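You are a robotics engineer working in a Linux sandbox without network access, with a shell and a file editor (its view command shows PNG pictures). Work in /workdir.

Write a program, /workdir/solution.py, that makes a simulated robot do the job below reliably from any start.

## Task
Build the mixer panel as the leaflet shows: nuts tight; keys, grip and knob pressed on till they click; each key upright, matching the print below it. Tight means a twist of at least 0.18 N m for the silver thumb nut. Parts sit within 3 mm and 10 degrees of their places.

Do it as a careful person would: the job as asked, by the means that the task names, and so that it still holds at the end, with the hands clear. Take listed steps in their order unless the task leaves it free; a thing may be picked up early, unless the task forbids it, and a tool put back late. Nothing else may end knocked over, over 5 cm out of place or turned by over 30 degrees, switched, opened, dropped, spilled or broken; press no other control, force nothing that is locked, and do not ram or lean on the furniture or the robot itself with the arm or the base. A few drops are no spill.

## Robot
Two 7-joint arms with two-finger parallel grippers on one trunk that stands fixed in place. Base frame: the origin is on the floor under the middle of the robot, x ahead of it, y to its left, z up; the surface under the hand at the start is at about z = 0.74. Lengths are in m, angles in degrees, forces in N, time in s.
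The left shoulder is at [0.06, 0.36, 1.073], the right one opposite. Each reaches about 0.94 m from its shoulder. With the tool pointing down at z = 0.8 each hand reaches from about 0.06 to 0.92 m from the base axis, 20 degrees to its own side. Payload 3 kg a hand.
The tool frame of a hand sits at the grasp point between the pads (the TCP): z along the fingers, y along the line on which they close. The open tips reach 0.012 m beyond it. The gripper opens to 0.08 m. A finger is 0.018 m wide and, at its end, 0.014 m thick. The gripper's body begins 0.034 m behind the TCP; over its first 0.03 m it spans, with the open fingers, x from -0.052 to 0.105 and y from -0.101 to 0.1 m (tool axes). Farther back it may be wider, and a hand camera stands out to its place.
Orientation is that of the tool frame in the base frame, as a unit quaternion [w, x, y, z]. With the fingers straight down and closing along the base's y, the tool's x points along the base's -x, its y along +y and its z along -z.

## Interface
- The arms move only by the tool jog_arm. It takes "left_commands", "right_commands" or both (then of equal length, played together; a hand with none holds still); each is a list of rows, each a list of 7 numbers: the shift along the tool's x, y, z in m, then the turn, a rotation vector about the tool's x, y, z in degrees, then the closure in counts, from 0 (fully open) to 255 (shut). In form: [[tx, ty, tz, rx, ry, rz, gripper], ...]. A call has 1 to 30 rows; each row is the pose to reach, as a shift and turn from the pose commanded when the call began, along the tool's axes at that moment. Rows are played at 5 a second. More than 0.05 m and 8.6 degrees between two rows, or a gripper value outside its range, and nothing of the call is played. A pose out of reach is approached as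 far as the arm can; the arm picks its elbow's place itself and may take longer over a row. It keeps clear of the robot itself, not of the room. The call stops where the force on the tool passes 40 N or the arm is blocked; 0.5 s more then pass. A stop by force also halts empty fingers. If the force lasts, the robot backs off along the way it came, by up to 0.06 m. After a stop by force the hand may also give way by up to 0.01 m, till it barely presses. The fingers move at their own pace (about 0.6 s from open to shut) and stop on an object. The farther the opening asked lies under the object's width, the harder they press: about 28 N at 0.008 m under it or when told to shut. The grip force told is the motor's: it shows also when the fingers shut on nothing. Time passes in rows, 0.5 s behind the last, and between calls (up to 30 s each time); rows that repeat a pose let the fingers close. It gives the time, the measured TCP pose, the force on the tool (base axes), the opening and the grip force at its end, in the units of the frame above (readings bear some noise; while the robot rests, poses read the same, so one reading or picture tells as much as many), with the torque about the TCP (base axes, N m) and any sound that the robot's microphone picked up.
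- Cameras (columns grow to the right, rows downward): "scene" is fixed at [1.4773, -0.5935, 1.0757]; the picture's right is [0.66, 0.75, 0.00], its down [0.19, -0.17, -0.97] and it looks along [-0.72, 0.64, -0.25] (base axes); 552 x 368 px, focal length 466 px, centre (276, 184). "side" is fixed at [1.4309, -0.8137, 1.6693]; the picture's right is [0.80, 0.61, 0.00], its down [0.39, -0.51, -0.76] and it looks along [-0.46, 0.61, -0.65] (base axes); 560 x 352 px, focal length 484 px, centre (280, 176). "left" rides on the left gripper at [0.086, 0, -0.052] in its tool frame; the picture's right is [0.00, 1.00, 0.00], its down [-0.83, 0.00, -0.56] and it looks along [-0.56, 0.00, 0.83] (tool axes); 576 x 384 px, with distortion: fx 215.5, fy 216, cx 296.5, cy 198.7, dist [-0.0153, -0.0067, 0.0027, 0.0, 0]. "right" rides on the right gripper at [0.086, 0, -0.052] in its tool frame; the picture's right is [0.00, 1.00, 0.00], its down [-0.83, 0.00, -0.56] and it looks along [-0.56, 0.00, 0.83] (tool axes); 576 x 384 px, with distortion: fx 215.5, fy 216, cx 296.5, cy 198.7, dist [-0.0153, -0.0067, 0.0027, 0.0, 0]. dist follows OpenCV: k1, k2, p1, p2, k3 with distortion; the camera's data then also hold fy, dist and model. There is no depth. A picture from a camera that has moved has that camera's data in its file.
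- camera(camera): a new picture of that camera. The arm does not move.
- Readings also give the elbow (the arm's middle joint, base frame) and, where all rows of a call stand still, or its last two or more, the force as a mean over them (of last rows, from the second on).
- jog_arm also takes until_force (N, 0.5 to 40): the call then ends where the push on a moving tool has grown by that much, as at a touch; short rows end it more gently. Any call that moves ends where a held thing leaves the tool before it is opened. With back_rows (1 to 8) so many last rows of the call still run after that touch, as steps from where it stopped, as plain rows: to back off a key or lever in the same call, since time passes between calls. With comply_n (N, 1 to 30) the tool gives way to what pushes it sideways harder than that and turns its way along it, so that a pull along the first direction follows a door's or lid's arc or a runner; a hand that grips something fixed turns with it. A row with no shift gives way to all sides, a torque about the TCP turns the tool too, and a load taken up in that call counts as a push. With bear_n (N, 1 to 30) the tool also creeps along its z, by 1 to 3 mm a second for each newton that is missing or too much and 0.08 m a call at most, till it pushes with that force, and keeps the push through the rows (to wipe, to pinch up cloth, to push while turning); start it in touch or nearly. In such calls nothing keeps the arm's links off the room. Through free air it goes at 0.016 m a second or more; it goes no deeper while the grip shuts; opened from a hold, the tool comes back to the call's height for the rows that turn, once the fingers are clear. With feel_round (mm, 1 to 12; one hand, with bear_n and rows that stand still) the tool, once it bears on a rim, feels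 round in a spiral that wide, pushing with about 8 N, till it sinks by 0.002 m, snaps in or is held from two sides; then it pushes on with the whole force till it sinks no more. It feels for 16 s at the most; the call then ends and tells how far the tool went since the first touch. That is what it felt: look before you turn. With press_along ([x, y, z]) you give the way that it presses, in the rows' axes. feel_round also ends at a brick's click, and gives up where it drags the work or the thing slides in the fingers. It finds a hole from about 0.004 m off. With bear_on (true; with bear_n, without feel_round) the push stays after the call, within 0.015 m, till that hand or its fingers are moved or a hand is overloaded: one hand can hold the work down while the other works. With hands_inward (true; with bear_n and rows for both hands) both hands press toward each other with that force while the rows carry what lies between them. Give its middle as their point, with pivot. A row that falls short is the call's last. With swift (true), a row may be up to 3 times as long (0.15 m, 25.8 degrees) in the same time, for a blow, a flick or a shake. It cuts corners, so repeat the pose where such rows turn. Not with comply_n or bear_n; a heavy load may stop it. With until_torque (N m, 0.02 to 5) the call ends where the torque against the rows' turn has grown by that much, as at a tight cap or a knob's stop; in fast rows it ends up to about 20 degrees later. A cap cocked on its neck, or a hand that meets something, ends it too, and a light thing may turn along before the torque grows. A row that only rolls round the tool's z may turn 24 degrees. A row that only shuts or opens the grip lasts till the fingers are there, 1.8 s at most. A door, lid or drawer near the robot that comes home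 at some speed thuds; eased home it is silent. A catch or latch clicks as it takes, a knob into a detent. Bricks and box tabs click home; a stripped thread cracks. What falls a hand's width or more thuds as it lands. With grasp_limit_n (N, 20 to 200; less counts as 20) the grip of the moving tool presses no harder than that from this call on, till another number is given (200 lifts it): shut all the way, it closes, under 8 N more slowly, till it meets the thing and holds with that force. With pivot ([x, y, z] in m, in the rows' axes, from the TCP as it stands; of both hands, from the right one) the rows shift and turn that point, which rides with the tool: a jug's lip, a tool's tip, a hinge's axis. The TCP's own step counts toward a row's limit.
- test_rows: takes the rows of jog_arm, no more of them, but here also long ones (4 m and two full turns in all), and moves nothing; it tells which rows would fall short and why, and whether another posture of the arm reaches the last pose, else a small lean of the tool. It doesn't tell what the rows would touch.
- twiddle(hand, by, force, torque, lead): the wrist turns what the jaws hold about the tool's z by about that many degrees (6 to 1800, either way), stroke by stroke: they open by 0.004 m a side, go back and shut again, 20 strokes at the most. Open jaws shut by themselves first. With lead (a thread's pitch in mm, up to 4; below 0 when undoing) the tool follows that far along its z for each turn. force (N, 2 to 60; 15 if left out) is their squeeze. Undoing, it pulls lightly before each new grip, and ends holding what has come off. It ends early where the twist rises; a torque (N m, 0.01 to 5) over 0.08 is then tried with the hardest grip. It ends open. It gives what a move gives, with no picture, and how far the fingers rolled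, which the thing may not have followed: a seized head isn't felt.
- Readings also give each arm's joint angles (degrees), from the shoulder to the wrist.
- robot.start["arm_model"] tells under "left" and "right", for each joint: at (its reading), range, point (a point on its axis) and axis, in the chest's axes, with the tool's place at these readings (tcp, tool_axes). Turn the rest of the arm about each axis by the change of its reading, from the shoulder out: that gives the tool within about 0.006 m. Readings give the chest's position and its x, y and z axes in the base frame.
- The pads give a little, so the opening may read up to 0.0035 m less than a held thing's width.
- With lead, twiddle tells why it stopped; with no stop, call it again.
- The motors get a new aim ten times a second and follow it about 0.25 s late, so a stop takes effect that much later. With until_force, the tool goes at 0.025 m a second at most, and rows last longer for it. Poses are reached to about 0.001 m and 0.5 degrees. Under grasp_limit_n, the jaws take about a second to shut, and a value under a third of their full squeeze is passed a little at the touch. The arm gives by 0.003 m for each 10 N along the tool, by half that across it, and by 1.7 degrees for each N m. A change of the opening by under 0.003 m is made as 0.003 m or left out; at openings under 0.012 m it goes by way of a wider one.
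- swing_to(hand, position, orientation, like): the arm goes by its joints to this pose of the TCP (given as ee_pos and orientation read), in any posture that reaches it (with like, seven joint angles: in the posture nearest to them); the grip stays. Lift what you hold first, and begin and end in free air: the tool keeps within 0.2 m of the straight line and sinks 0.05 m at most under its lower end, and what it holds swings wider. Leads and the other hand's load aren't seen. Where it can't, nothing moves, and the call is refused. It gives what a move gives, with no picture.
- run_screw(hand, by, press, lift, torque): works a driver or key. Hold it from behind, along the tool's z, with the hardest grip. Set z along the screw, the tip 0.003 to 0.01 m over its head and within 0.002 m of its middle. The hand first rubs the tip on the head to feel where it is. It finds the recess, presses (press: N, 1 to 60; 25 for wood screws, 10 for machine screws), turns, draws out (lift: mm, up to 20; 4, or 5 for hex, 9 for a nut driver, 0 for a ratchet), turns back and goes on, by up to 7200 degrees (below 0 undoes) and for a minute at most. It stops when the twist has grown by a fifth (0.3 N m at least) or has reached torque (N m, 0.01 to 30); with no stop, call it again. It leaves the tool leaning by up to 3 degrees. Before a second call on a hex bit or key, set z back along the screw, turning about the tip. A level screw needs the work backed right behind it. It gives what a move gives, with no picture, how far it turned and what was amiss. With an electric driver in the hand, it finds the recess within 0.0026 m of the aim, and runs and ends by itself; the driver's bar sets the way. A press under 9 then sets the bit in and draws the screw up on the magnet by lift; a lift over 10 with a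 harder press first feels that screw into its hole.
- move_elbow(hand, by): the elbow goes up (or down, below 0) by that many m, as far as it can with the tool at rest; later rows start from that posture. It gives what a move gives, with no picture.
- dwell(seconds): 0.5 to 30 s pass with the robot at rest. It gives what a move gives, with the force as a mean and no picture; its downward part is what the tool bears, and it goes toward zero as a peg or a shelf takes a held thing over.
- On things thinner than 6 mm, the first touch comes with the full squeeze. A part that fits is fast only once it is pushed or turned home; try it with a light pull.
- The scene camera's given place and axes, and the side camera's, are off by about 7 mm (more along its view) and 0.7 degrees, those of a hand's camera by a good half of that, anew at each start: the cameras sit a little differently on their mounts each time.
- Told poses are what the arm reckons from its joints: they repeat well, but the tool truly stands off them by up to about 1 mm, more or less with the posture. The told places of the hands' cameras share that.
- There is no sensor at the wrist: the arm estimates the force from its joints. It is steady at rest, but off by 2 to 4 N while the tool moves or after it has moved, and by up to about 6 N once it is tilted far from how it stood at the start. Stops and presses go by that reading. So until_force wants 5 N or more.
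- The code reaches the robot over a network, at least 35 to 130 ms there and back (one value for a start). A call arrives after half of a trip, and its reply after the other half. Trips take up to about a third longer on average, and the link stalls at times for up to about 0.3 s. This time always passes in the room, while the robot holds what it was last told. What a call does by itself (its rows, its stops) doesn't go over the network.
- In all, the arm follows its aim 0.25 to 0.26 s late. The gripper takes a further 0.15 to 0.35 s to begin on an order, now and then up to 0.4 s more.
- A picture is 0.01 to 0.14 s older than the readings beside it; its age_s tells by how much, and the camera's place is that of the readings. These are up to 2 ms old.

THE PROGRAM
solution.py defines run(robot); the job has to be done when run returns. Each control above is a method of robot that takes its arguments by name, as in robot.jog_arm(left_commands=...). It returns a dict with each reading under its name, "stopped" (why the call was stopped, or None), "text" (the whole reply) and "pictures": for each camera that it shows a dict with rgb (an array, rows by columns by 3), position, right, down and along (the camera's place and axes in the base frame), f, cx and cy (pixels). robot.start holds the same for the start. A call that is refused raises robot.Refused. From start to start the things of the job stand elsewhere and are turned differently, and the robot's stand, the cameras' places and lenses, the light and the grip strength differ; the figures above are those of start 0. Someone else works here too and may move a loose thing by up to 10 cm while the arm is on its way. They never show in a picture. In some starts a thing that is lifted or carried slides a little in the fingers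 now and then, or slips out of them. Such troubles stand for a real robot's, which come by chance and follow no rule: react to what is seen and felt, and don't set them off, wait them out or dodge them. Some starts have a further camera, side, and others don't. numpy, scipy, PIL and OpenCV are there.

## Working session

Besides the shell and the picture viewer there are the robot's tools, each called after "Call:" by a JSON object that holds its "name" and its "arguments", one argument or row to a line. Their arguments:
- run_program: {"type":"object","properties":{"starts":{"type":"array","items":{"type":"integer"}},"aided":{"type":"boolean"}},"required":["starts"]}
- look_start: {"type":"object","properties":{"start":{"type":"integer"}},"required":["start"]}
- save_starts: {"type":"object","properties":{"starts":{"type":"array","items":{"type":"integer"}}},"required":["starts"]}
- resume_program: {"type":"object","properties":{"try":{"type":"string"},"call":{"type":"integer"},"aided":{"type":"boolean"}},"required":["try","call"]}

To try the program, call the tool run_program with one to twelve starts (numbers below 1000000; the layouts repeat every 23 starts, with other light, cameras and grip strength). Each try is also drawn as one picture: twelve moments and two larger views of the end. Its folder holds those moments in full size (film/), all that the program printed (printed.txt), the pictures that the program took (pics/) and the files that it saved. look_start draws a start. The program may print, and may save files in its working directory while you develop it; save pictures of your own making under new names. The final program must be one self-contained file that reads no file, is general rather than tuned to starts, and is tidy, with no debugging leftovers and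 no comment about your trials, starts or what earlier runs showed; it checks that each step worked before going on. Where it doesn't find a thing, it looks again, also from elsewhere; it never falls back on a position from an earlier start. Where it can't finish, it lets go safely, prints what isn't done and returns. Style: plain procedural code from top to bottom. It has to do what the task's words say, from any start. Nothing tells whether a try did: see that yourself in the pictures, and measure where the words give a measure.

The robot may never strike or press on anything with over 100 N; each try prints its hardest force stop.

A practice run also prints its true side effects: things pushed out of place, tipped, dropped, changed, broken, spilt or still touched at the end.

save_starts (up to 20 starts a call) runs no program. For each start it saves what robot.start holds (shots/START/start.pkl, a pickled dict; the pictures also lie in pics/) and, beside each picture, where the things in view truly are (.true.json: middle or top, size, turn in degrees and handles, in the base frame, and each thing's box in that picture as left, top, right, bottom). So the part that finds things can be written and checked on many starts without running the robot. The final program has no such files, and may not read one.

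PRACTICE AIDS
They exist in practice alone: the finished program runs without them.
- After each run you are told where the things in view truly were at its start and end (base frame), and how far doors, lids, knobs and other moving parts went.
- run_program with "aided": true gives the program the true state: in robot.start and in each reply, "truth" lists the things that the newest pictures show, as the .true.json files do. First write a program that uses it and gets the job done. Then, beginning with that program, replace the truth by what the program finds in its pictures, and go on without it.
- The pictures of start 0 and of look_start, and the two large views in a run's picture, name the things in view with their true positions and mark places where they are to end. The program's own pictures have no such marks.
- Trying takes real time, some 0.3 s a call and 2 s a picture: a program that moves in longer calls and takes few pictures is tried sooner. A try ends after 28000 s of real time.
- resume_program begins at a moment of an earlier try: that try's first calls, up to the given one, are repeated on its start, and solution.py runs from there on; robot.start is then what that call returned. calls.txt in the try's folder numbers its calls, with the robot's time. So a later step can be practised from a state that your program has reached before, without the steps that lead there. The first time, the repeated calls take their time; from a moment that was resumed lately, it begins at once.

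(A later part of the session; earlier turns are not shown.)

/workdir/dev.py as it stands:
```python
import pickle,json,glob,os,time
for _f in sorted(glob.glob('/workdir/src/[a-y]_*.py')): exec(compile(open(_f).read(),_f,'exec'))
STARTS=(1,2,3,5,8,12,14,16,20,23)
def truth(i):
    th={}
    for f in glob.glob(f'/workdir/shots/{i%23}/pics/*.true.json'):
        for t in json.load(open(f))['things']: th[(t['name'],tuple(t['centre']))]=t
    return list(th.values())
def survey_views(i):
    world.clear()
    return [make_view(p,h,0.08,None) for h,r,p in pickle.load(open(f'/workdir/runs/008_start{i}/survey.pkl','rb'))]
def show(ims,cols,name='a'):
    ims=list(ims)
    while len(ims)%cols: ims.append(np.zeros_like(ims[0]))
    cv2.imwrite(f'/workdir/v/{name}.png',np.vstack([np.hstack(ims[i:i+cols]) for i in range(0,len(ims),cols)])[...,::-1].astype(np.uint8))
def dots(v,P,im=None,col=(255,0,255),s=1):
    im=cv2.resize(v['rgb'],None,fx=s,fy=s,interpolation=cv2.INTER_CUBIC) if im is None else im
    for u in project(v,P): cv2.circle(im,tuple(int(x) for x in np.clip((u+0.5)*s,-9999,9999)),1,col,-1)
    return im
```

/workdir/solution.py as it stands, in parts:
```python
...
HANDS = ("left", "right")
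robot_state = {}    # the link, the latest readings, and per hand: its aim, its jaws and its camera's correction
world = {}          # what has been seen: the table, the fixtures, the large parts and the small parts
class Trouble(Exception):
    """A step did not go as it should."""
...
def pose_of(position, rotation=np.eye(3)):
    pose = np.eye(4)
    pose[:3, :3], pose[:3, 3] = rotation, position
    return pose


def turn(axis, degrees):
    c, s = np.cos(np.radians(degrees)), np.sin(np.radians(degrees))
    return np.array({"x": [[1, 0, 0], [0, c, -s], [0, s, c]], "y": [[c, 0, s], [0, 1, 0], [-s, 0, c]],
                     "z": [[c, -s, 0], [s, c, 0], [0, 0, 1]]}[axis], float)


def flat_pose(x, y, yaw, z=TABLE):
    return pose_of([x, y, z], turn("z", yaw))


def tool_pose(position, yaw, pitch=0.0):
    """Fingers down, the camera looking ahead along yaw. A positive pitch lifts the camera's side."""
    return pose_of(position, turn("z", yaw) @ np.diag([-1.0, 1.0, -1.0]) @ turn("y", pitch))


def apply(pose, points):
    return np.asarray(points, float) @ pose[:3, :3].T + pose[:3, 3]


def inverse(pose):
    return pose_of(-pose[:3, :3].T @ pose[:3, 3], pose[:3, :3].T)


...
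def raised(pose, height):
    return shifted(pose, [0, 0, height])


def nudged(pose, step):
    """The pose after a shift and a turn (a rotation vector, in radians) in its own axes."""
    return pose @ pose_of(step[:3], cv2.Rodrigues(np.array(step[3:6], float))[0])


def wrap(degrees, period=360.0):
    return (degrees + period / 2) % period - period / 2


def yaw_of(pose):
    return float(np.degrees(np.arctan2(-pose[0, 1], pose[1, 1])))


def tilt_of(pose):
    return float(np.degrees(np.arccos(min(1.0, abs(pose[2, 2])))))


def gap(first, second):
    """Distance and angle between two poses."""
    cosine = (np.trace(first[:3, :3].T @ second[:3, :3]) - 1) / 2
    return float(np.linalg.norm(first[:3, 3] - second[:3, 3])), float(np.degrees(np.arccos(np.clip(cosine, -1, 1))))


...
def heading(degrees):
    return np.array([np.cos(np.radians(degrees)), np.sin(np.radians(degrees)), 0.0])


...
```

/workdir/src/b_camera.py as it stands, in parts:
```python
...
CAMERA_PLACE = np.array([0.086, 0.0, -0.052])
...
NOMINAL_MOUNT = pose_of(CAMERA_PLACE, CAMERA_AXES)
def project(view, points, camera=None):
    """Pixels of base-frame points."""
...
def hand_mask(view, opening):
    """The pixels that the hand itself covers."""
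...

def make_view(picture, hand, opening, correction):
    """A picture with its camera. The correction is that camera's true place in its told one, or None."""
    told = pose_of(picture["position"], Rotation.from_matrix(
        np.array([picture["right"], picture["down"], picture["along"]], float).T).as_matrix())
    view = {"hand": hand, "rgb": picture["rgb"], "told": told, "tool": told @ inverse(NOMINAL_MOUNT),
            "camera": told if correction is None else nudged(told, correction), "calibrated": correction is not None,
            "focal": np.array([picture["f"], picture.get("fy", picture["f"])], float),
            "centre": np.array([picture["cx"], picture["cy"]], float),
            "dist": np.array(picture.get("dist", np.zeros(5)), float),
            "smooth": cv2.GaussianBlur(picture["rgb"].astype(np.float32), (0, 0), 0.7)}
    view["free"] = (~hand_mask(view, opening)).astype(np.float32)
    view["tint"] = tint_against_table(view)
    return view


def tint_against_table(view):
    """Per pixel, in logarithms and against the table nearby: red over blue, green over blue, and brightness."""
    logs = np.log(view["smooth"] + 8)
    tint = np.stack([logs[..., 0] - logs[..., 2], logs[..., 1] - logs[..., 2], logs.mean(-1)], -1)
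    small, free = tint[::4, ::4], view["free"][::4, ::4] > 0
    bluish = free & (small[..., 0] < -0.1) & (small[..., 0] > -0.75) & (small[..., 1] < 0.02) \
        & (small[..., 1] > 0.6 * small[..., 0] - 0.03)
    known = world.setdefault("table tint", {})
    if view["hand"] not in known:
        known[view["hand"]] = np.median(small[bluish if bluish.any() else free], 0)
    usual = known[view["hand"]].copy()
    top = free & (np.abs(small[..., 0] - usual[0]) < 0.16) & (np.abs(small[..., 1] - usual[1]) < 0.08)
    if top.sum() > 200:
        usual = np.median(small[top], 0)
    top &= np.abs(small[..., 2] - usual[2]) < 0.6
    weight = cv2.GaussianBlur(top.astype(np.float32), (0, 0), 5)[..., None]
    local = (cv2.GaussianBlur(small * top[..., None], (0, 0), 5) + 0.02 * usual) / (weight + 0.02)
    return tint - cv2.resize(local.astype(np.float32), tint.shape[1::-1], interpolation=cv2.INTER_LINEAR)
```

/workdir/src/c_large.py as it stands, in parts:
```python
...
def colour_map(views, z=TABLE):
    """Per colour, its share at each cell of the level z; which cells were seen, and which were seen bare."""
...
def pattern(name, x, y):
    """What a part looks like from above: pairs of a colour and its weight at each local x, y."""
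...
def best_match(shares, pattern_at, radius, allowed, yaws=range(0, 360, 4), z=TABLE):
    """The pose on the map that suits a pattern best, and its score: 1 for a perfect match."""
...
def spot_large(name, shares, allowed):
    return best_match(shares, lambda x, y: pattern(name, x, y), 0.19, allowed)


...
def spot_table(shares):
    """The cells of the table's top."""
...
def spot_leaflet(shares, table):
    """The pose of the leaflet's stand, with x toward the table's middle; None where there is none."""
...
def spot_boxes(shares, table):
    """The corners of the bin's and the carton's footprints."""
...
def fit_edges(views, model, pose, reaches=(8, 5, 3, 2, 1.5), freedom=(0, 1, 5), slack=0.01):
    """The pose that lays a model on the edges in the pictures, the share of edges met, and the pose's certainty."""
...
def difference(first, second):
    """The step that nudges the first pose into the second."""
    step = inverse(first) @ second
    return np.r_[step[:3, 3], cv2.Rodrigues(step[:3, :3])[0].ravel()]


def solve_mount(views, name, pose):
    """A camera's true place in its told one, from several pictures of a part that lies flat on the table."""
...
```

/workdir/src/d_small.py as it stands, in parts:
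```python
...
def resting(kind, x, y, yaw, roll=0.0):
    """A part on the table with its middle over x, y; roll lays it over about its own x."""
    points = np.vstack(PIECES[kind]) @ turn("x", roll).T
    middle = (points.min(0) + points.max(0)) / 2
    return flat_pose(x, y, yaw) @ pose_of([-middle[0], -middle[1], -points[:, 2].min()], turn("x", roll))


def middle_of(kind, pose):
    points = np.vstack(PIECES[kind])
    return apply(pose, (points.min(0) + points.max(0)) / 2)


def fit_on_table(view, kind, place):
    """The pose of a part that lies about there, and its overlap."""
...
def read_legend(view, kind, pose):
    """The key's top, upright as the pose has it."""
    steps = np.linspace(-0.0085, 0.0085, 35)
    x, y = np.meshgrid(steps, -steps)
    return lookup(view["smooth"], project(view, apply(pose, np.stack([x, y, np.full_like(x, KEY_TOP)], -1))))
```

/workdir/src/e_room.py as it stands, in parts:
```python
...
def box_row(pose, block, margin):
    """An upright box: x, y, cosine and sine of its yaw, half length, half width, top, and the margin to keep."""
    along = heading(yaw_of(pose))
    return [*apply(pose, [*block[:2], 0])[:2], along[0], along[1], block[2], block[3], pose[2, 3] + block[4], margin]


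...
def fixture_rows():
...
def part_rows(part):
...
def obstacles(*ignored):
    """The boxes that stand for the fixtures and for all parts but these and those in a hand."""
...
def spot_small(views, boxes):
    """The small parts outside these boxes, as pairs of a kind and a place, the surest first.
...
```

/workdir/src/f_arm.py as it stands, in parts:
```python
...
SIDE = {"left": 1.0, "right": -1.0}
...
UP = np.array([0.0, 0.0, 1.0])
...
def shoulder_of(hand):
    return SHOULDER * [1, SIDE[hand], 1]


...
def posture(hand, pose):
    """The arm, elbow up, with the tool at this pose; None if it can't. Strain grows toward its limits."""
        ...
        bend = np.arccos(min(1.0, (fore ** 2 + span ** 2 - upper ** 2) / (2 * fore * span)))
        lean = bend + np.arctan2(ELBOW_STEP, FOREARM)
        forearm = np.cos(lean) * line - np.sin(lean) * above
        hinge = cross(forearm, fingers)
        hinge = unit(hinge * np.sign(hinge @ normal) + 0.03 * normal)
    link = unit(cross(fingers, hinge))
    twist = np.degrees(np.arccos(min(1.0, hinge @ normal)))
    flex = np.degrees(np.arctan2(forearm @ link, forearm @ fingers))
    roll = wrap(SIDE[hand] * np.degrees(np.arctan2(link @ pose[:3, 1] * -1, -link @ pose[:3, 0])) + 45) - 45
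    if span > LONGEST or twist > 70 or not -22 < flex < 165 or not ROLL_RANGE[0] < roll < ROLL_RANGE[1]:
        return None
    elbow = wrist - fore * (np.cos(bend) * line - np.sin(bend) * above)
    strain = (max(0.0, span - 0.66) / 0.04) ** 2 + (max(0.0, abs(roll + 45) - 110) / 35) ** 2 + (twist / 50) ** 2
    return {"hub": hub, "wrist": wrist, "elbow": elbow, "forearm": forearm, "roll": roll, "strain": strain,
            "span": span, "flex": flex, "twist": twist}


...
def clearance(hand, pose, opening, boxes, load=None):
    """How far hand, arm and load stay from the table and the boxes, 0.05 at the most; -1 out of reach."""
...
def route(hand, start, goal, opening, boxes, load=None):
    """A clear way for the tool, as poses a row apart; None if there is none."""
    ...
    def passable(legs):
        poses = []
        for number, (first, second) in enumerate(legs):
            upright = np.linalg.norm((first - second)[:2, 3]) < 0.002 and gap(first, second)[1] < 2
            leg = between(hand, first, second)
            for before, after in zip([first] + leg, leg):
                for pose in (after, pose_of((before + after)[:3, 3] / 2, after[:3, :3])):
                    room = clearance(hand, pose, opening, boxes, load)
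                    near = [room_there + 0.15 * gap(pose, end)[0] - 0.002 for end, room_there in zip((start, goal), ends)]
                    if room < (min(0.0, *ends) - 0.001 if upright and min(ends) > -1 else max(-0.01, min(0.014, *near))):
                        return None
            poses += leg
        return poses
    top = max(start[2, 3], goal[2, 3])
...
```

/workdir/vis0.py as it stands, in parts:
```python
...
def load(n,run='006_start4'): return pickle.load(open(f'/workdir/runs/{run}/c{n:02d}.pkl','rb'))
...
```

```bash
cd /workdir; cat runs/007_start12/calls.txt | head -8; grep -n "sound\|heard" -r runs/007_start12/printed.txt | head -3
python - <<'E'
s=open('src/f_arm.py').read()
s=s.replace("            poses += leg\n","            poses += leg + leg[-1:]\n").replace("for number, (first, second) in enumerate(legs):","for first, second in legs:")
s=s.replace("link @ pose[:3, 1] * -1","-link @ pose[:3, 1]")
open('src/f_arm.py','w').write(s)
s=open('src/b_camera.py').read()
a=s.index("def make_view"); b=s.index("def tint_against_table")
s=s[:a]+'''def told_camera(picture):
    axes = np.array([picture["right"], picture["down"], picture["along"]], float).T
    return pose_of(picture["position"], Rotation.from_matrix(axes).as_matrix())


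def make_view(picture, hand, opening, correction, told_mount=NOMINAL_MOUNT):
    """A picture with its camera. The correction is that camera's true place in its told one, or None."""
    told = told_camera(picture)
    view = {"hand": hand, "picture": picture, "rgb": picture["rgb"], "told": told, "tool": told @ inverse(told_mount),
            "camera": told if correction is None else nudged(told, correction), "calibrated": correction is not None,
            "focal": np.array([picture["f"], picture.get("fy", picture["f"])], float),
            "centre": np.array([picture["cx"], picture["cy"]], float),
            "dist": np.array(picture.get("dist", np.zeros(5)), float),
            "smooth": cv2.GaussianBlur(picture["rgb"].astype(np.float32), (0, 0), 0.7)}
    view["free"] = (~hand_mask(view, opening)).astype(np.float32)
    view["tint"] = tint_against_table(view)
    return view


'''+s[b:]
open('src/b_camera.py','w').write(s)
E
cat > src/g_robot.py <<'E'


# ---------------------------------------------------------------- moving and looking

WIDE_OPEN = 0.08


def note(reply):
    robot_state["readings"].update({name: value for name, value in reply.items() if name != "pictures"})
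    return reply


def reading(hand, name):
    return np.array(robot_state["readings"][f"{hand}_{name}"], float)


def tcp(hand):
    w, x, y, z = reading(hand, "orientation")
    return pose_of(reading(hand, "ee_pos"), Rotation.from_quat([x, y, z, w]).as_matrix())


def connect(robot):
    robot_state.clear()
    world.clear()
    robot_state.update(robot=robot, readings={})
    note(robot.start)
    for hand in HANDS:
        robot_state[hand] = {"aim": tcp(hand), "jaws": WIDE_OPEN, "correction": None, "mounts": [], "load": None}


def play(hand, poses, jaws=None, **options):
    """Lead the tool through poses that lie a row apart. Gives the last reply."""
    arm = robot_state[hand]
    arm["jaws"] = arm["jaws"] if jaws is None else jaws
    closure = int(round(255 * (1 - np.clip(arm["jaws"] / WIDE_OPEN, 0, 1))))
    for first in range(0, len(poses), 30):
        steps = [difference(arm["aim"], pose) for pose in poses[first:first + 30]]
        rows = [[*map(float, step[:3]), *map(float, np.degrees(step[3:])), closure] for step in steps]
        reply = note(robot_state["robot"].jog_arm(**{f"{hand}_commands": rows}, **options))
        arm["aim"] = poses[first:first + 30][-1]
        distance, angle = gap(arm["aim"], tcp(hand))
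        if reply["stopped"] or "bear_n" in options or distance > 0.008 or angle > 4:
            arm["aim"] = tcp(hand)
            break
    return reply


def line(start, goal, step=0.02):
    """Poses along a short straight way."""
    distance, angle = gap(start, goal)
    count = int(max(distance / step, angle / 6)) + 1
    return [nudged(start, difference(start, goal) * k / count) for k in range(1, count + 1)]


def slide(hand, goal, step=0.02, jaws=None, **options):
    return play(hand, line(robot_state[hand]["aim"], goal, step) + [goal], jaws, **options)


def set_jaws(hand, opening):
    """Open or shut the jaws. Gives the opening that they reach."""
    play(hand, [robot_state[hand]["aim"]] * 3, opening)
    return float(reading(hand, "opening"))


def settle(hand, goal):
    """Take out what the tool stands off a pose that it was sent to."""
    arm = robot_state[hand]
    for _ in range(2):
        distance, angle = gap(tcp(hand), goal)
        if distance < 0.0005 and angle < 0.4 or distance > 0.01:
            break
        slide(hand, arm["aim"] @ inverse(tcp(hand)) @ goal)
    arm["aim"] = goal


def raise_elbow(hand):
    """Bring the elbow back up where it has drifted to the side."""
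    arm = posture(hand, tcp(hand))
    if arm is not None and np.linalg.norm(arm["elbow"] - reading(hand, "elbow")) > 0.07:
        try:
            note(robot_state["robot"].move_elbow(hand=hand, by=float(max(0.01, arm["elbow"][2] - reading(hand, "elbow")[2]))))
        except robot_state["robot"].Refused:
            pass


def resting_pose(hand):
    return tool_pose([0.5, 0.5 * SIDE[hand], 1.1], 15 * SIDE[hand])


def travel(hand, goal, jaws=None, make_room=True):
    """Bring the tool to a pose by a clear way; the other arm steps aside first."""
    other = HANDS[1 - HANDS.index(hand)]
    if make_room and gap(robot_state[other]["aim"], resting_pose(other))[0] > 0.02:
        travel(other, resting_pose(other), make_room=False)
    arm = robot_state[hand]
    for _ in range(3):
        opening = max(float(reading(hand, "opening")), arm["jaws"] if jaws is None else jaws)
        poses = route(hand, arm["aim"], goal, opening, obstacles(), arm["load"])
        if poses is None:
            raise Trouble(f"the {hand} hand finds no clear way")
        reply = play(hand, poses or [goal], jaws)
        if reply["stopped"] and (arm["load"] is not None or "force" in reply["stopped"]):
            raise Trouble(f"the {hand} hand was stopped on its way: {reply['stopped']}")
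        if gap(tcp(hand), goal)[0] < 0.008 and gap(tcp(hand), goal)[1] < 4:
            raise_elbow(hand)
            return
        raise_elbow(hand)
    raise Trouble(f"the {hand} hand does not get to its place")


def look(hand):
    """A view of this hand's camera."""
    arm = robot_state[hand]
    picture = robot_state["robot"].camera(camera=hand)["pictures"][hand]
    arm["mounts"].append(difference(NOMINAL_MOUNT, inverse(tcp(hand)) @ told_camera(picture)))
    arm["view"] = view_of(hand, picture, float(reading(hand, "opening")))
    return arm["view"]


def view_of(hand, picture, opening=WIDE_OPEN):
    arm = robot_state[hand]
    return make_view(picture, hand, opening, arm["correction"], nudged(NOMINAL_MOUNT, np.median(arm["mounts"], 0)))


def look_from(hand, pose, jaws=WIDE_OPEN):
    travel(hand, pose, jaws)
    return look(hand)


def in_picture(hand, tool, points):
    """The share of points that the camera would see above the fingers."""
    camera = tool @ NOMINAL_MOUNT
    column, row = project(robot_state[hand]["view"], points, camera).T
    ahead = (points - camera[:3, 3]) @ camera[:3, 2] > 0.02
    return float(np.mean(ahead & (column > 15) & (column < 560) & (row > 10) & (row < 250)))


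def vantage_points(hand, target, distance, slants=(8, 22, 36), pitches=(0, 18)):
    """Tool poses from which the camera sees a place at this distance, with their slants and the arm's strain."""
    boxes, poses = obstacles(), []
    for yaw, slant, pitch in itertools.product(range(0, 360, 20), slants, pitches):
        ray = np.sin(np.radians(slant)) * heading(yaw) - np.cos(np.radians(slant)) * UP
        tool = tool_pose(np.zeros(3), yaw, pitch)
        tool[:3, 3] = target - distance * ray - tool[:3, :3] @ CAMERA_PLACE
        if slant + pitch < 46 and clearance(hand, tool, WIDE_OPEN, boxes) > 0.016:
            poses.append((tool, slant, posture(hand, tool)["strain"]))
    return poses


def nearer_first(place):
    return sorted(HANDS, key=lambda hand: np.linalg.norm(place - shoulder_of(hand)) + 0.2 * gap(
        robot_state[hand]["aim"], pose_of(place))[0])


def effort(hand, tool):
    """How far the hand has to go and turn."""
    distance, angle = gap(robot_state[hand]["aim"], tool)
    return distance / 0.3 + angle / 90
E
cat > src/h_survey.py <<'E'


# ---------------------------------------------------------------- finding things

def part_named(name):
    return next((part for part in world["parts"] if part["name"] == name), None)


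def small_parts():
    return [part for part in world["parts"] if part["kind"] in COUNTS]


def place_of(part):
    return middle_of(part["kind"], part["pose"]) if part["kind"] in COUNTS else part["pose"][:3, 3]


def covered_boxes():
    """The boxes in whose pictures no loose small part is to be looked for."""
    rows = fixture_rows()
    for part in world["parts"]:
        if part["kind"] in BLOCKS:
            top = WALL_TOP if part["kind"] == "chassis" else 0.003
            rows += part_rows(part) + [box_row(part["pose"], (0, 0, *HALF_SIZE[part["kind"]], top), 0)]
        elif part["fitted"]:
            rows += part_rows(part)
    return np.array(rows).reshape(-1, 8)


def overview():
    """Views of the whole table from high above."""
    views = []
    for hand in HANDS:
        for x, y, pitch in ((0.52, 0.33, 25), (0.74, 0.22, 3)):
            travel(hand, tool_pose([x, y * SIDE[hand], 1.12], 0, pitch), WIDE_OPEN, make_room="parts" in world)
            views.append(look(hand))
    return views


def map_room(views):
    shares = colour_map(views)
    table = spot_table(shares)
    world.update(inland=ndimage.distance_transform_edt(table) * CELL, leaflet=spot_leaflet(shares, table),
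                 boxes=spot_boxes(shares, table))
    world.setdefault("parts", [])
    return shares


def list_large(shares):
    """Enter the large parts that are not yet on the chassis. Gives the names of those not found."""
    missing = []
    for name in BLOCKS:
        part = part_named(name)
        if part is not None and part["fitted"]:
            continue
        pose, score = spot_large(name, shares, world["inland"] > 0.02)
        if score < 0.42:
            missing.append(name)
        elif part is None:
            world["parts"].append({"name": name, "kind": name, "pose": pose, "fitted": False})
        else:
            turned = name == "chassis" and abs(wrap(yaw_of(pose) - yaw_of(part["pose"]))) > 90
            part["pose"] = pose @ flat_pose(0, 0, 180 * turned, 0)
    return missing


def list_small(views):
    """Enter the loose small parts anew; what is known of one that has not moved is kept."""
    known = [part for part in small_parts() if not part["fitted"]]
    world["parts"] = [part for part in world["parts"] if not any(part is other for other in known)]
    for kind, place in spot_small(views, covered_boxes()):
        same = [part for part in known if np.linalg.norm(place_of(part)[:2] - place[:2]) < 0.012
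                and part["kind"] in (kind, "white" if kind == "nut" else kind)]
        if same and not any(same[0] is part for part in world["parts"]):
            world["parts"].append(same[0])
        elif not same:
            world["parts"].append({"name": None, "kind": kind, "pose": resting(kind, *place[:2], 0), "exact": False,
                                   "fitted": False})


def calibrate(hand):
    """Find how this hand's camera truly sits, from views all round the nearest flat part."""
    for part in sorted(map(part_named, ("plate", "board")), key=lambda p: np.linalg.norm(place_of(p) - shoulder_of(hand))):
        points = apply(part["pose"], EDGES[part["kind"]][::5, :3])
        choices = [(tool, strain + 6 * (1 - in_picture(hand, tool, points))) for distance in (0.17, 0.23)
                   for tool, _, strain in vantage_points(hand, place_of(part), distance, (8, 24, 40))
                   if in_picture(hand, tool, points) > 0.55]
        chosen = []
        while choices and len(chosen) < 6:
            chosen.append(max(choices, key=lambda c: min([100] + [gap(c[0], tool)[1] + 150 * gap(c[0], tool)[0]
                                                                 for tool in chosen]) - 8 * c[1])[0])
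        views = []
        for tool in sorted(chosen, key=lambda tool: posture(hand, tool)["roll"]):
            views.append(look_from(hand, tool))
            if len(views) == 1:
                part["pose"] = spot_near(views, part)
        robot_state[hand]["correction"] = solve_mount(views, part["kind"], part["pose"])
        if robot_state[hand]["correction"] is not None:
            views = [view_of(hand, view["picture"]) for view in views]
            part["pose"] = fit_edges(views, EDGES[part["kind"]], part["pose"])[0]
            return
    raise Trouble(f"the {hand} hand's camera could not be calibrated")


def spot_near(views, part):
    """A rough pose of a large part that lies at most a hand's width from where it was."""
    near = np.hypot(MAP_X - part["pose"][0, 3], MAP_Y - part["pose"][1, 3]) < 0.13
    yaws = np.arange(-48, 49, 3) + yaw_of(part["pose"])
    return best_match(colour_map(views), lambda x, y: pattern(part["kind"], x, y), 0.19, near, yaws)[0]


def survey():
    """Map the room, calibrate both cameras and list the parts."""
    for hand in HANDS:
        slide(hand, raised(tcp(hand), max(0.0, 1.12 - tcp(hand)[2, 3])), jaws=WIDE_OPEN)
    views = overview()
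    missing = list_large(map_room(views))
    if missing:
        raise Trouble(f"not found: {', '.join(missing)}")
    list_small(views)
    for hand in HANDS[::-1]:
        calibrate(hand)
    views = [view_of(view["hand"], view["picture"]) for view in views]
    map_room(views)
    list_small(views)
E
cat > build.sh <<'E'
#!/bin/sh
# ./build.sh [extra files]: solution.py = the sources + extras
cd /workdir; cat src/[a-y]_*.py "$@" > solution.py; python -m py_compile solution.py
E
chmod +x build.sh
cat > src/z_dev.py <<'E'


import pickle, time, traceback, sys
LOG = open('log.txt', 'w')
def log(*a):
    print(f"[{len(CALLS)} {robot_state.get('readings', {}).get('clock', 0):.0f}s]", *a, file=LOG, flush=True)
CALLS = []
def mm(v): return np.round(np.asarray(v) * 1000, 1).tolist()
def brief(p): return f"{mm(p[:3, 3])} y{yaw_of(p):.1f} t{tilt_of(p):.1f}"
class Spy:
    def __init__(self, robot): self.r = robot; self.start = robot.start; self.Refused = robot.Refused
    def __getattr__(self, name):
        def call(**k):
            r = getattr(self.r, name)(**k); CALLS.append(name)
            h = k.get('hand') or k.get('camera') or ('left' if 'left_commands' in k else 'right')
            st = [f.name for f in traceback.extract_stack()[-7:-1]]
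            o = {a: b for a, b in k.items() if 'commands' not in a and a not in ('hand', 'camera')}
            if name == 'camera':
                arm = robot_state.get(h, {})
                pickle.dump((h, r['pictures'][h], dict(robot_state['readings'], text=''), arm.get('correction')), open(f'p{len(CALLS):04d}.pkl', 'wb'))
                log('camera', h, '/'.join(st[-4:]))
            elif h + '_ee_pos' in r:
                log(name, h, len(k.get(h + '_commands', [])), '/'.join(st[-4:-1]), o or '', mm(r[h + '_ee_pos']), 'F', r[h + '_wrist_force'], 'o', r[h + '_opening'], r[h + '_grip_force'], 'STOP ' + r['stopped'] if r['stopped'] else '',
                    {a: b for a, b in r.items() if not a.startswith(('left', 'right', 'chest')) and a not in ('text', 'pictures', 'truth', 'clock', 'stopped')} or '')
                if o or name != 'jog_arm' or r['stopped']: print('      ', ' | '.join(l for l in r['text'].splitlines() if not l.startswith(('left_', 'right_', 'chest', 'clock'))), file=LOG, flush=True)
            else: log(name, r.get('text'))
            return r
        return call
def checkpoint(name):
    pickle.dump((world, {k: v for k, v in robot_state.items() if k != 'robot'}, len(CALLS)), open(f'cp_{name}.pkl', 'wb')); log('CHECKPOINT', name)
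def restore(robot, path):
    w, s, n = pickle.load(open(path, 'rb')); world.clear(); world.update(w); robot_state.clear(); robot_state.update(s); robot_state['robot'] = robot; CALLS[:] = [''] * n; note(robot.start)
def dump():
    for p in world['parts']: log('  ', p['kind'], p['name'], mm(place_of(p)), round(yaw_of(p['pose']), 1), p.get('exact'), p['fitted'])
E
cat > x1.py <<'E'
def run(robot):
    connect(Spy(robot))
    try:
        survey(); dump(); log([mm(robot_state[h]['correction']) for h in HANDS]); checkpoint('survey')
        out = []
        for part in small_parts():
            for hand in nearer_first(place_of(part)):
                V = vantage_points(hand, place_of(part), 0.12, (5, 20, 35), (0, 15))
                if V: break
            else: log('no view', part['kind']); continue
            tool = min(V, key=lambda c: c[1] / 10 + c[2] + effort(hand, c[0]))[0]
            v = look_from(hand, tool); log('  off', mm(difference(tool, tcp(hand))), 'settle', mm(difference(tcp(hand), v['tool'])))
            out.append((len(CALLS), part['kind'], place_of(part)))
        pickle.dump(out, open('close.pkl', 'wb'))
    except Exception: log(traceback.format_exc()); print(traceback.format_exc())
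E
./build.sh src/z_dev.py x1.py
```

```text
1 2.6 s jog_arm
2 2.8 s camera
3 4.2 s jog_arm
4 5.5 s jog_arm
5 6.4 s jog_arm
6 8.6 s jog_arm
7 9.9 s jog_arm
8 10.0 s camera
```

Call:
{"name": "run_program", "arguments": {
  "starts": [0,4,12,1]
}}

```text
start 0: the program ran to its end; ended at 142 s after 77 calls; force stops 0; side effects: none; picture: runs/009_start0/film.png
truly, at the start (base frame, m): panel chassis middle [0.771, 0.117, 0.76], turned 91.0 degrees; circuit board middle [0.87, -0.233, 0.763], turned 46.0 degrees; face plate middle [0.888, 0.472, 0.752], turned 136.0 degrees; silver thumb nut middle [0.542, 0.353, 0.748], turned -43.0 degrees; silver thumb nut middle [0.571, 0.087, 0.748], turned 155.0 degrees; silver thumb nut middle [0.65, 0.301, 0.748], turned -2.0 degrees; silver thumb nut middle [0.533, 0.487, 0.748], turned 114.0 degrees; red key cap middle [0.632, -0.089, 0.748], turned 114.0 degrees; red key cap middle [0.565, -0.214, 0.748], turned 177.0 degrees; red key cap middle [0.589, 0.031, 0.748], turned 153.0 degrees; red key cap middle [0.634, 0.081, 0.748], turned 138.0 degrees; green key cap middle [0.635, -0.041, 0.748], turned -115.0 degrees; green key cap middle [0.569, 0.203, 0.748], turned -141.0 degrees; green key cap middle [0.604, -0.357, 0.748], turned 45.0 degrees; green key cap middle [0.612, -0.185, 0.748], turned 154.0 degrees; white key cap middle [0.632, -0.141, 0.748], turned -104.0 degrees
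truly, at the end (base frame, m): panel chassis middle [0.771, 0.117, 0.76], turned 91.0 degrees; circuit board middle [0.87, -0.233, 0.763], turned 46.0 degrees; face plate middle [0.888, 0.472, 0.752], turned 136.0 degrees; silver thumb nut middle [0.542, 0.353, 0.748], turned -43.0 degrees; silver thumb nut middle [0.571, 0.087, 0.748], turned 155.0 degrees; silver thumb nut middle [0.65, 0.301, 0.748], turned -2.0 degrees; silver thumb nut middle [0.533, 0.487, 0.748], turned 114.0 degrees; red key cap middle [0.632, -0.089, 0.748], turned 114.0 degrees; red key cap middle [0.565, -0.214, 0.748], turned 177.0 degrees; red key cap middle [0.589, 0.031, 0.748], turned 153.0 degrees; red key cap middle [0.634, 0.081, 0.748], turned 138.0 degrees; green key cap middle [0.635, -0.041, 0.748], turned -115.0 degrees; green key cap middle [0.569, 0.203, 0.748], turned -141.0 degrees; green key cap middle [0.604, -0.357, 0.748], turned 45.0 degrees; green key cap middle [0.612, -0.185, 0.748], turned 154.0 degrees; white key cap middle [0.632, -0.141, 0.748], turned -104.0 degrees

start 4: the program ran to its end; ended at 143 s after 76 calls; force stops 0; side effects: none; picture: runs/009_start4/film.png
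truly, at the start (base frame, m): panel chassis middle [0.506, -0.232, 0.76], turned 177.0 degrees; circuit board middle [0.518, 0.089, 0.763], turned 104.0 degrees; face plate middle [0.679, -0.664, 0.752], turned -82.0 degrees; silver thumb nut middle [0.678, -0.354, 0.748], turned -18.0 degrees; silver thumb nut middle [0.619, -0.351, 0.748], turned 152.0 degrees; silver thumb nut middle [0.497, -0.428, 0.748], turned -134.0 degrees; silver thumb nut middle [0.781, -0.364, 0.748], turned -54.0 degrees; red key cap middle [0.751, 0.075, 0.748], turned -149.0 degrees; red key cap middle [0.702, 0.319, 0.748], turned -34.0 degrees; red key cap middle [0.795, -0.199, 0.748], turned 82.0 degrees; red key cap middle [0.777, 0.294, 0.748], turned -88.0 degrees; green key cap middle [0.696, -0.257, 0.748], turned 10.0 degrees; green key cap middle [0.746, -0.111, 0.748], turned -139.0 degrees; green key cap middle [0.838, 0.134, 0.748], turned -138.0 degrees; green key cap middle [0.833, -0.007, 0.748], turned -163.0 degrees; white key cap middle [0.796, 0.032, 0.748], turned -180.0 degrees
truly, at the end (base frame, m): panel chassis middle [0.506, -0.232, 0.76], turned 177.0 degrees; circuit board middle [0.518, 0.089, 0.763], turned 104.0 degrees; face plate middle [0.679, -0.664, 0.752], turned -82.0 degrees; silver thumb nut middle [0.678, -0.354, 0.748], turned -18.0 degrees; silver thumb nut middle [0.619, -0.351, 0.748], turned 152.0 degrees; silver thumb nut middle [0.497, -0.428, 0.748], turned -134.0 degrees; silver thumb nut middle [0.781, -0.364, 0.748], turned -54.0 degrees; red key cap middle [0.751, 0.075, 0.748], turned -149.0 degrees; red key cap middle [0.702, 0.319, 0.748], turned -34.0 degrees; red key cap middle [0.795, -0.199, 0.748], turned 82.0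 degrees; red key cap middle [0.777, 0.294, 0.748], turned -88.0 degrees; green key cap middle [0.696, -0.257, 0.748], turned 10.0 degrees; green key cap middle [0.746, -0.111, 0.748], turned -139.0 degrees; green key cap middle [0.838, 0.134, 0.748], turned -138.0 degrees; green key cap middle [0.833, -0.007, 0.748], turned -163.0 degrees; white key cap middle [0.796, 0.032, 0.748], turned -180.0 degrees

start 12: the program ran to its end; ended at 13 s after 10 calls; force stops 0; side effects: none; picture: runs/009_start12/film.png
truly, at the start (base frame, m): panel chassis middle [0.843, 0.074, 0.76], turned 79.0 degrees; circuit board middle [0.956, -0.282, 0.763], turned -100.0 degrees; face plate middle [0.917, 0.419, 0.752], turned -101.0 degrees; silver thumb nut middle [0.68, 0.353, 0.748], turned -3.0 degrees; silver thumb nut middle [0.666, 0.104, 0.748], turned 114.0 degrees; silver thumb nut middle [0.622, 0.169, 0.748], turned -25.0 degrees; silver thumb nut middle [0.687, 0.165, 0.748], turned -98.0 degrees; red key cap middle [0.756, -0.146, 0.748], turned 106.0 degrees; red key cap middle [0.785, -0.285, 0.748], turned 9.0 degrees; red key cap middle [0.59, -0.174, 0.748], turned -10.0 degrees; red key cap middle [0.693, -0.301, 0.748], turned -150.0 degrees; green key cap middle [0.762, -0.364, 0.748], turned -20.0 degrees; green key cap middle [0.677, -0.065, 0.748], turned -71.0 degrees; green key cap middle [0.692, -0.404, 0.748], turned -84.0 degrees; green key cap middle [0.61, 0.043, 0.748], turned -165.0 degrees; white key cap middle [0.671, -0.257, 0.748], turned -71.0 degrees
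truly, at the end (base frame, m): panel chassis middle [0.843, 0.074, 0.76], turned 79.0 degrees; circuit board middle [0.956, -0.282, 0.763], turned -100.0 degrees; face plate middle [0.917, 0.419, 0.752], turned -101.0 degrees; silver thumb nut middle [0.68, 0.353, 0.748], turned -3.0 degrees; silver thumb nut middle [0.666, 0.104, 0.748], turned 114.0 degrees; silver thumb nut middle [0.622, 0.169, 0.748], turned -25.0 degrees; silver thumb nut middle [0.687, 0.165, 0.748], turned -98.0 degrees; red key cap middle [0.756, -0.146, 0.748], turned 106.0 degrees; red key cap middle [0.785, -0.285, 0.748], turned 9.0 degrees; red key cap middle [0.59, -0.174, 0.748], turned -10.0 degrees; red key cap middle [0.693, -0.301, 0.748], turned -150.0 degrees; green key cap middle [0.762, -0.364, 0.748], turned -20.0 degrees; green key cap middle [0.677, -0.065, 0.748], turned -71.0 degrees; green key cap middle [0.692, -0.404, 0.748], turned -84.0 degrees; green key cap middle [0.61, 0.043, 0.748], turned -165.0 degrees; white key cap middle [0.671, -0.257, 0.748], turned -71.0 degrees
Traceback (most recent call last):
  File "solution.py", line 1143, in run
    survey(); dump(); log([mm(robot_state[h]['correction']) for h in HANDS]); checkpoint('survey')
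    ~~~~~~^^
  File "solution.py", line 1102, in survey
    calibrate(hand)
    ~~~~~~~~~^^^^^^
  File "solution.py", line 1082, in calibrate
    raise Trouble(f"the {hand} hand's camera could not be calibrated")
<run_path>.Trouble: the right hand's camera could not be calibrated

start 1: the program ran to its end; ended at 127 s after 72 calls; force stops 0; side effects: none; picture: runs/009_start1/film.png
truly, at the start (base frame, m): panel chassis middle [0.767, 0.188, 0.76], turned 97.0 degrees; circuit board middle [0.804, -0.147, 0.763], turned 175.0 degrees; face plate middle [0.641, 0.55, 0.752], turned 97.0 degrees; silver thumb nut middle [0.488, 0.391, 0.748], turned -130.0 degrees; silver thumb nut middle [0.589, 0.123, 0.748], turned -40.0 degrees; silver thumb nut middle [0.639, 0.171, 0.748], turned 92.0 degrees; silver thumb nut middle [0.51, 0.469, 0.748], turned -81.0 degrees; red key cap middle [0.851, -0.021, 0.748], turned -96.0 degrees; red key cap middle [0.529, -0.3, 0.748], turned -154.0 degrees; red key cap middle [0.589, 0.332, 0.748], turned 11.0 degrees; red key cap middle [0.637, 0.249, 0.748], turned 158.0 degrees; green key cap middle [0.553, 0.047, 0.748], turned -117.0 degrees; green key cap middle [0.547, 0.187, 0.748], turned -53.0 degrees; green key cap middle [0.358, -0.046, 0.748], turned -170.0 degrees; green key cap middle [0.599, -0.135, 0.748], turned -172.0 degrees; white key cap middle [0.377, -0.082, 0.748], turned -6.0 degrees
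truly, at the end (base frame, m): panel chassis middle [0.767, 0.188, 0.76], turned 97.0 degrees; circuit board middle [0.804, -0.147, 0.763], turned 175.0 degrees; face plate middle [0.641, 0.55, 0.752], turned 97.0 degrees; silver thumb nut middle [0.488, 0.391, 0.748], turned -130.0 degrees; silver thumb nut middle [0.589, 0.123, 0.748], turned -40.0 degrees; silver thumb nut middle [0.639, 0.171, 0.748], turned 92.0 degrees; silver thumb nut middle [0.51, 0.469, 0.748], turned -81.0 degrees; red key cap middle [0.851, -0.021, 0.748], turned -96.0 degrees; red key cap middle [0.529, -0.3, 0.748], turned -154.0 degrees; red key cap middle [0.589, 0.332, 0.748], turned 11.0 degrees; red key cap middle [0.637, 0.249, 0.748], turned 158.0 degrees; green key cap middle [0.553, 0.047, 0.748], turned -117.0 degrees; green key cap middle [0.547, 0.187, 0.748], turned -53.0 degrees; green key cap middle [0.358, -0.046, 0.748], turned -170.0 degrees; green key cap middle [0.599, -0.135, 0.748], turned -172.0 degrees; white key cap middle [0.377, -0.082, 0.748], turned -6.0 degrees
```

```bash
cd /workdir; grep -v "jog_arm\|camera" runs/009_start0/log.txt | cut -c1-130 | head -42; grep -h "move_elbow\|STOP\|no view" runs/009_start*/log.txt | cut -c1-200 | head; grep -h "^\S* \S* \[\[" runs/009_start*/log.txt; tail -12 runs/009_start12/log.txt | head -4 | cut -c1-200
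```

```text
[36 63s]    chassis chassis [775.0, 115.0, 740.0] 92.0 None False
[36 63s]    board board [869.0, -233.2, 740.0] 46.6 None False
[36 63s]    plate plate [888.9, 473.2, 740.0] 136.3 None False
[36 63s]    red None [632.5, 80.0, 748.0] -0.0 False False
[36 63s]    red None [587.4, 31.5, 748.0] -0.0 False False
[36 63s]    red None [627.5, -88.6, 748.0] -0.0 False False
[36 63s]    red None [564.2, -211.0, 748.0] -0.0 False False
[36 63s]    green None [608.0, -184.6, 748.0] -0.0 False False
[36 63s]    green None [632.9, -40.7, 748.0] -0.0 False False
[36 63s]    green None [568.7, 201.3, 748.0] -0.0 False False
[36 63s]    green None [597.5, -359.4, 748.0] -0.0 False False
[36 63s]    yellow None [670.7, -190.4, 748.0] -0.0 False False
[36 63s]    knob None [901.9, 149.6, 750.0] -0.0 False False
[36 63s]    grip None [638.0, 156.1, 754.0] -0.0 False False
[36 63s]    nut None [569.8, 87.9, 748.5] -0.0 False False
[36 63s]    nut None [628.8, -140.9, 748.5] -0.0 False False
[36 63s]    nut None [650.3, 298.1, 748.5] -0.0 False False
[36 63s]    nut None [542.5, 350.3, 748.5] -0.0 False False
[36 63s]    nut None [533.2, 485.4, 748.5] -0.0 False False
[36 63s] [[1.3, 0.7, -1.1, -0.9, 6.2, -3.7], [0.4, -0.6, 7.7, -4.8, 4.4, -5.8]]
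[36 63s] CHECKPOINT survey
[38 68s]   off [-0.4, 0.1, -0.1, 2.7, -3.6, -0.6] settle [-0.0, 0.0, 0.2, -1.5, 0.0, 0.0]
[40 70s]   off [-0.1, -0.3, -0.3, 2.7, -3.6, -0.6] settle [-0.2, 0.3, 0.1, -0.8, -0.4, -0.2]
[42 74s] move_elbow left 0 look_from/travel/travel {'by': 0.011439068261292595} [499.9, 499.2, 1100.2] F [-0.7, -0.2, 0.7] o 0.079
       
[44 79s]   off [-0.1, 0.2, 0.4, 2.7, 3.6, -3.3] settle [-0.0, 0.1, -0.6, -1.2, -0.9, -0.7]
[46 81s]   off [0.2, -0.2, -0.4, -2.0, 0.3, 0.6] settle [0.1, 0.5, -0.1, 1.4, -0.4, 0.9]
[48 83s]   off [0.8, 0.1, 0.1, 0.3, 2.0, 0.6] settle [-0.1, -0.1, -0.1, -0.3, -1.2, 1.0]
[50 85s]   off [0.2, 0.3, 0.0, 2.0, -0.3, 2.6] settle [-0.3, -0.3, -0.1, -1.3, 0.4, -1.2]
[53 92s]   off [-0.2, 0.0, -0.2, 2.0, 0.3, -0.6] settle [0.1, -0.0, -0.0, -0.3, -1.6, -0.2]
[56 99s]   off [0.3, 0.0, 0.3, -2.3, -1.6, -1.3] settle [0.0, 0.1, -0.0, 1.0, -0.1, 0.6]
[58 101s]   off [0.4, -0.0, 0.0, -0.3, -2.0, 0.6] settle [0.1, -0.0, 0.1, -0.7, 0.3, -1.0]
[61 111s]   off [0.5, -0.3, -0.3, 0.5, 5.0, -4.0] settle [-0.1, 0.1, 0.0, 1.9, 0.3, 1.1]
[63 113s]   off [0.4, -0.3, -0.4, -2.0, 2.0, 2.0] settle [0.5, -0.0, 0.0, 1.6, -1.8, 0.2]
[66 122s] move_elbow left 0 run/look_from/travel {'by': 0.02437066905711327} [607.7, 152.9, 816.3] F [-1.9, -0.8, 1.4] o 0.0799 0.
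       
[67 124s]   off [0.3, -0.3, -0.3, 2.0, -3.5, 4.4] settle [-0.5, 0.1, -0.2, -0.6, 0.1, -2.0]
[70 131s]   off [0.0, 0.7, -0.1, -3.9, 0.7, -3.3] settle [0.1, 0.0, 0.2, -0.2, -0.4, -0.2]
[73 138s]   off [0.0, -0.6, 0.1, 0.0, 0.0, -0.6] settle [0.0, 0.2, -0.6, 0.2, -1.8, -1.0]
[75 140s]   off [0.2, -0.0, -0.4, 2.3, -1.6, -0.6] settle [-0.1, -0.1, 0.0, -1.4, -0.7, -0.5]
[77 142s]   off [-0.2, 0.3, -0.2, 2.0, 0.3, -0.6] settle [-0.1, -0.4, -0.1, -1.2, -1.6, -0.7]
[42 74s] move_elbow left 0 look_from/travel/travel {'by': 0.011439068261292595} [499.9, 499.2, 1100.2] F [-0.7, -0.2, 0.7] o 0.0799 0.1  
[66 122s] move_elbow left 0 run/look_from/travel {'by': 0.02437066905711327} [607.7, 152.9, 816.3] F [-1.9, -0.8, 1.4] o 0.0799 0.1  
[34 57s] move_elbow left 0 calibrate/look_from/travel {'by': 0.01967961194904788} [638.6, 547.6, 898.2] F [0.3, -0.7, -1.2] o 0.08 0.0  
[51 91s] no view green
[13 26s] move_elbow right 0 calibrate/look_from/travel {'by': 0.018307800359880222} [527.4, 90.1, 897.7] F [0.6, 0.8, 0.3] o 0.08 0.0  
[26 44s] move_elbow right 0 look_from/travel/travel {'by': 0.012360222670662058} [499.9, -499.6, 1100.0] F [0.2, 0.9, 0.0] o 0.08 0.0  
[36 63s] [[1.3, 0.7, -1.1, -0.9, 6.2, -3.7], [0.4, -0.6, 7.7, -4.8, 4.4, -5.8]]
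[37 61s] [[0.4, 3.0, 2.0, 3.1, -2.5, -7.2], [-1.8, -1.5, 2.5, -4.8, -3.0, -1.5]]
[38 64s] [[-1.2, -1.1, -4.7, 0.4, -0.9, 1.8], [-1.3, -1.4, 3.2, 6.3, -4.6, 7.5]]
[10 13s] camera right run/survey/overview/look
[10 13s] Traceback (most recent call last):
  File "solution.py", line 1143, in run
    survey(); dump(); log([mm(robot_state[h]['correction']) for h in HANDS]); checkpoint('survey')
```

```bash
cd /workdir; cat >> dev.py <<'E'
def shot(run,n):
    h,p,r,c=pickle.load(open(f'/workdir/runs/{run}/p{n:04d}.pkl','rb')); return make_view(p,h,r[h+'_opening'],c)
E
cat > t1.py <<'E'
from dev import *
K={'silver thumb nut':'nut','red key cap':'red','green key cap':'green','white key cap':'white'}
ims=[]; tops=[]
for i in (0,1,4):
    world.clear(); o=[]
    for n,k,p in pickle.load(open(f'runs/009_start{i}/close.pkl','rb')):
        v=shot(f'009_start{i}',n); F={kk:fit_on_table(v,kk,p) for kk in ((k,) if k!='nut' else ('nut','white'))}
        k=max(F,key=lambda kk:F[kk][1]); pose,q=F[k]; c=middle_of(k,pose)
        t=[t for t in truth(i) if np.linalg.norm(c[:2]-t['centre'][:2])<0.01]
        o.append(f"{k} {'/'.join('%.2f'%f[1] for f in F.values())}"+(f" {np.round((c[:2]-t[0]['centre'][:2])*1000,1)}"+(f" {wrap(yaw_of(pose)-t[0]['yaw'],90):.1f}" if k in KEYS else '') if t else ''))
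        if k in KEYS:
            if t: pose=pose@flat_pose(0,0,90*round(wrap(t[0]['yaw']-yaw_of(pose))/90),0)
            top=read_legend(v,k,pose); tops.append((k,top)); ims.append(cv2.resize(top,None,fx=4,fy=4,interpolation=cv2.INTER_CUBIC).clip(0,255))
    print(i,'; '.join(o))
show(ims,10); pickle.dump(tops,open('tops.pkl','wb'))
E
python t1.py
```

```text
0 red 0.96 [1.2 0.3] 0.2; red 0.96 [1.5 1.1] -0.1; red 0.97 [-0.6 -0.2] -0.3; red 0.97 [-0.6 -0.2] 0.1; green 0.96 [-0.6 -0.1] 0.2; green 0.96 [-0.3 -0.5] 0.3; green 0.96 [0.7 1.1] 0.1; green 0.98 [-1.2  0.3] 0.7; yellow 0.96; knob 0.97; grip 0.98; nut 0.98/0.95 [0.7 0.6]; white 0.85/0.98 [-0.6 -0.1] 0.8; nut 0.98/0.94 [0.3 0.7]; nut 0.98/0.94 [1.4 0.6]; nut 0.98/0.94 [0.8 1.2]
1 red 0.96 [-0.  -0.6] -0.3; red 0.97 [ 0.4 -0.8] -0.2; red 0.96 [-0.  -0.4] 0.2; red 0.96 [0.4 0.4] -0.5; green 0.96 [0.3 0.9] -0.3; green 0.96 [ 0.9 -0.1] 0.3; green 0.96 [-0.1  0. ] -0.8; yellow 0.96; knob 0.98; grip 0.96; nut 0.98/0.95 [ 0.4 -0.1]; nut 0.98/0.95 [0.5 0.1]; white 0.85/0.96 [0.1 1. ] -0.7; nut 0.98/0.96 [-0.1 -0.2]; nut 0.98/0.96 [0.7 0.2]
4 red 0.96 [0.6 0.5] -0.4; red 0.98 [-0.9  1.1] -0.3; red 0.96 [-0.2  1.3] 0.5; red 0.96 [0.7 1.3] -0.3; green 0.95 [-0.1  0.3] -0.2; green 0.98 [-0.1  1.7] -0.6; green 0.97 [0.  0.8] 0.2; green 0.97 [-0.8  0.7] -0.5; yellow 0.96; knob 0.97; grip 0.97; nut 0.98/0.96 [-0.2  1.2]; nut 0.98/0.95 [-0.1  0.6]; nut 0.98/0.95 [-0.1  0.8]; white 0.85/0.95 [0.  1.1] -0.3; nut 0.98/0.96 [-0.6  0.4]
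```

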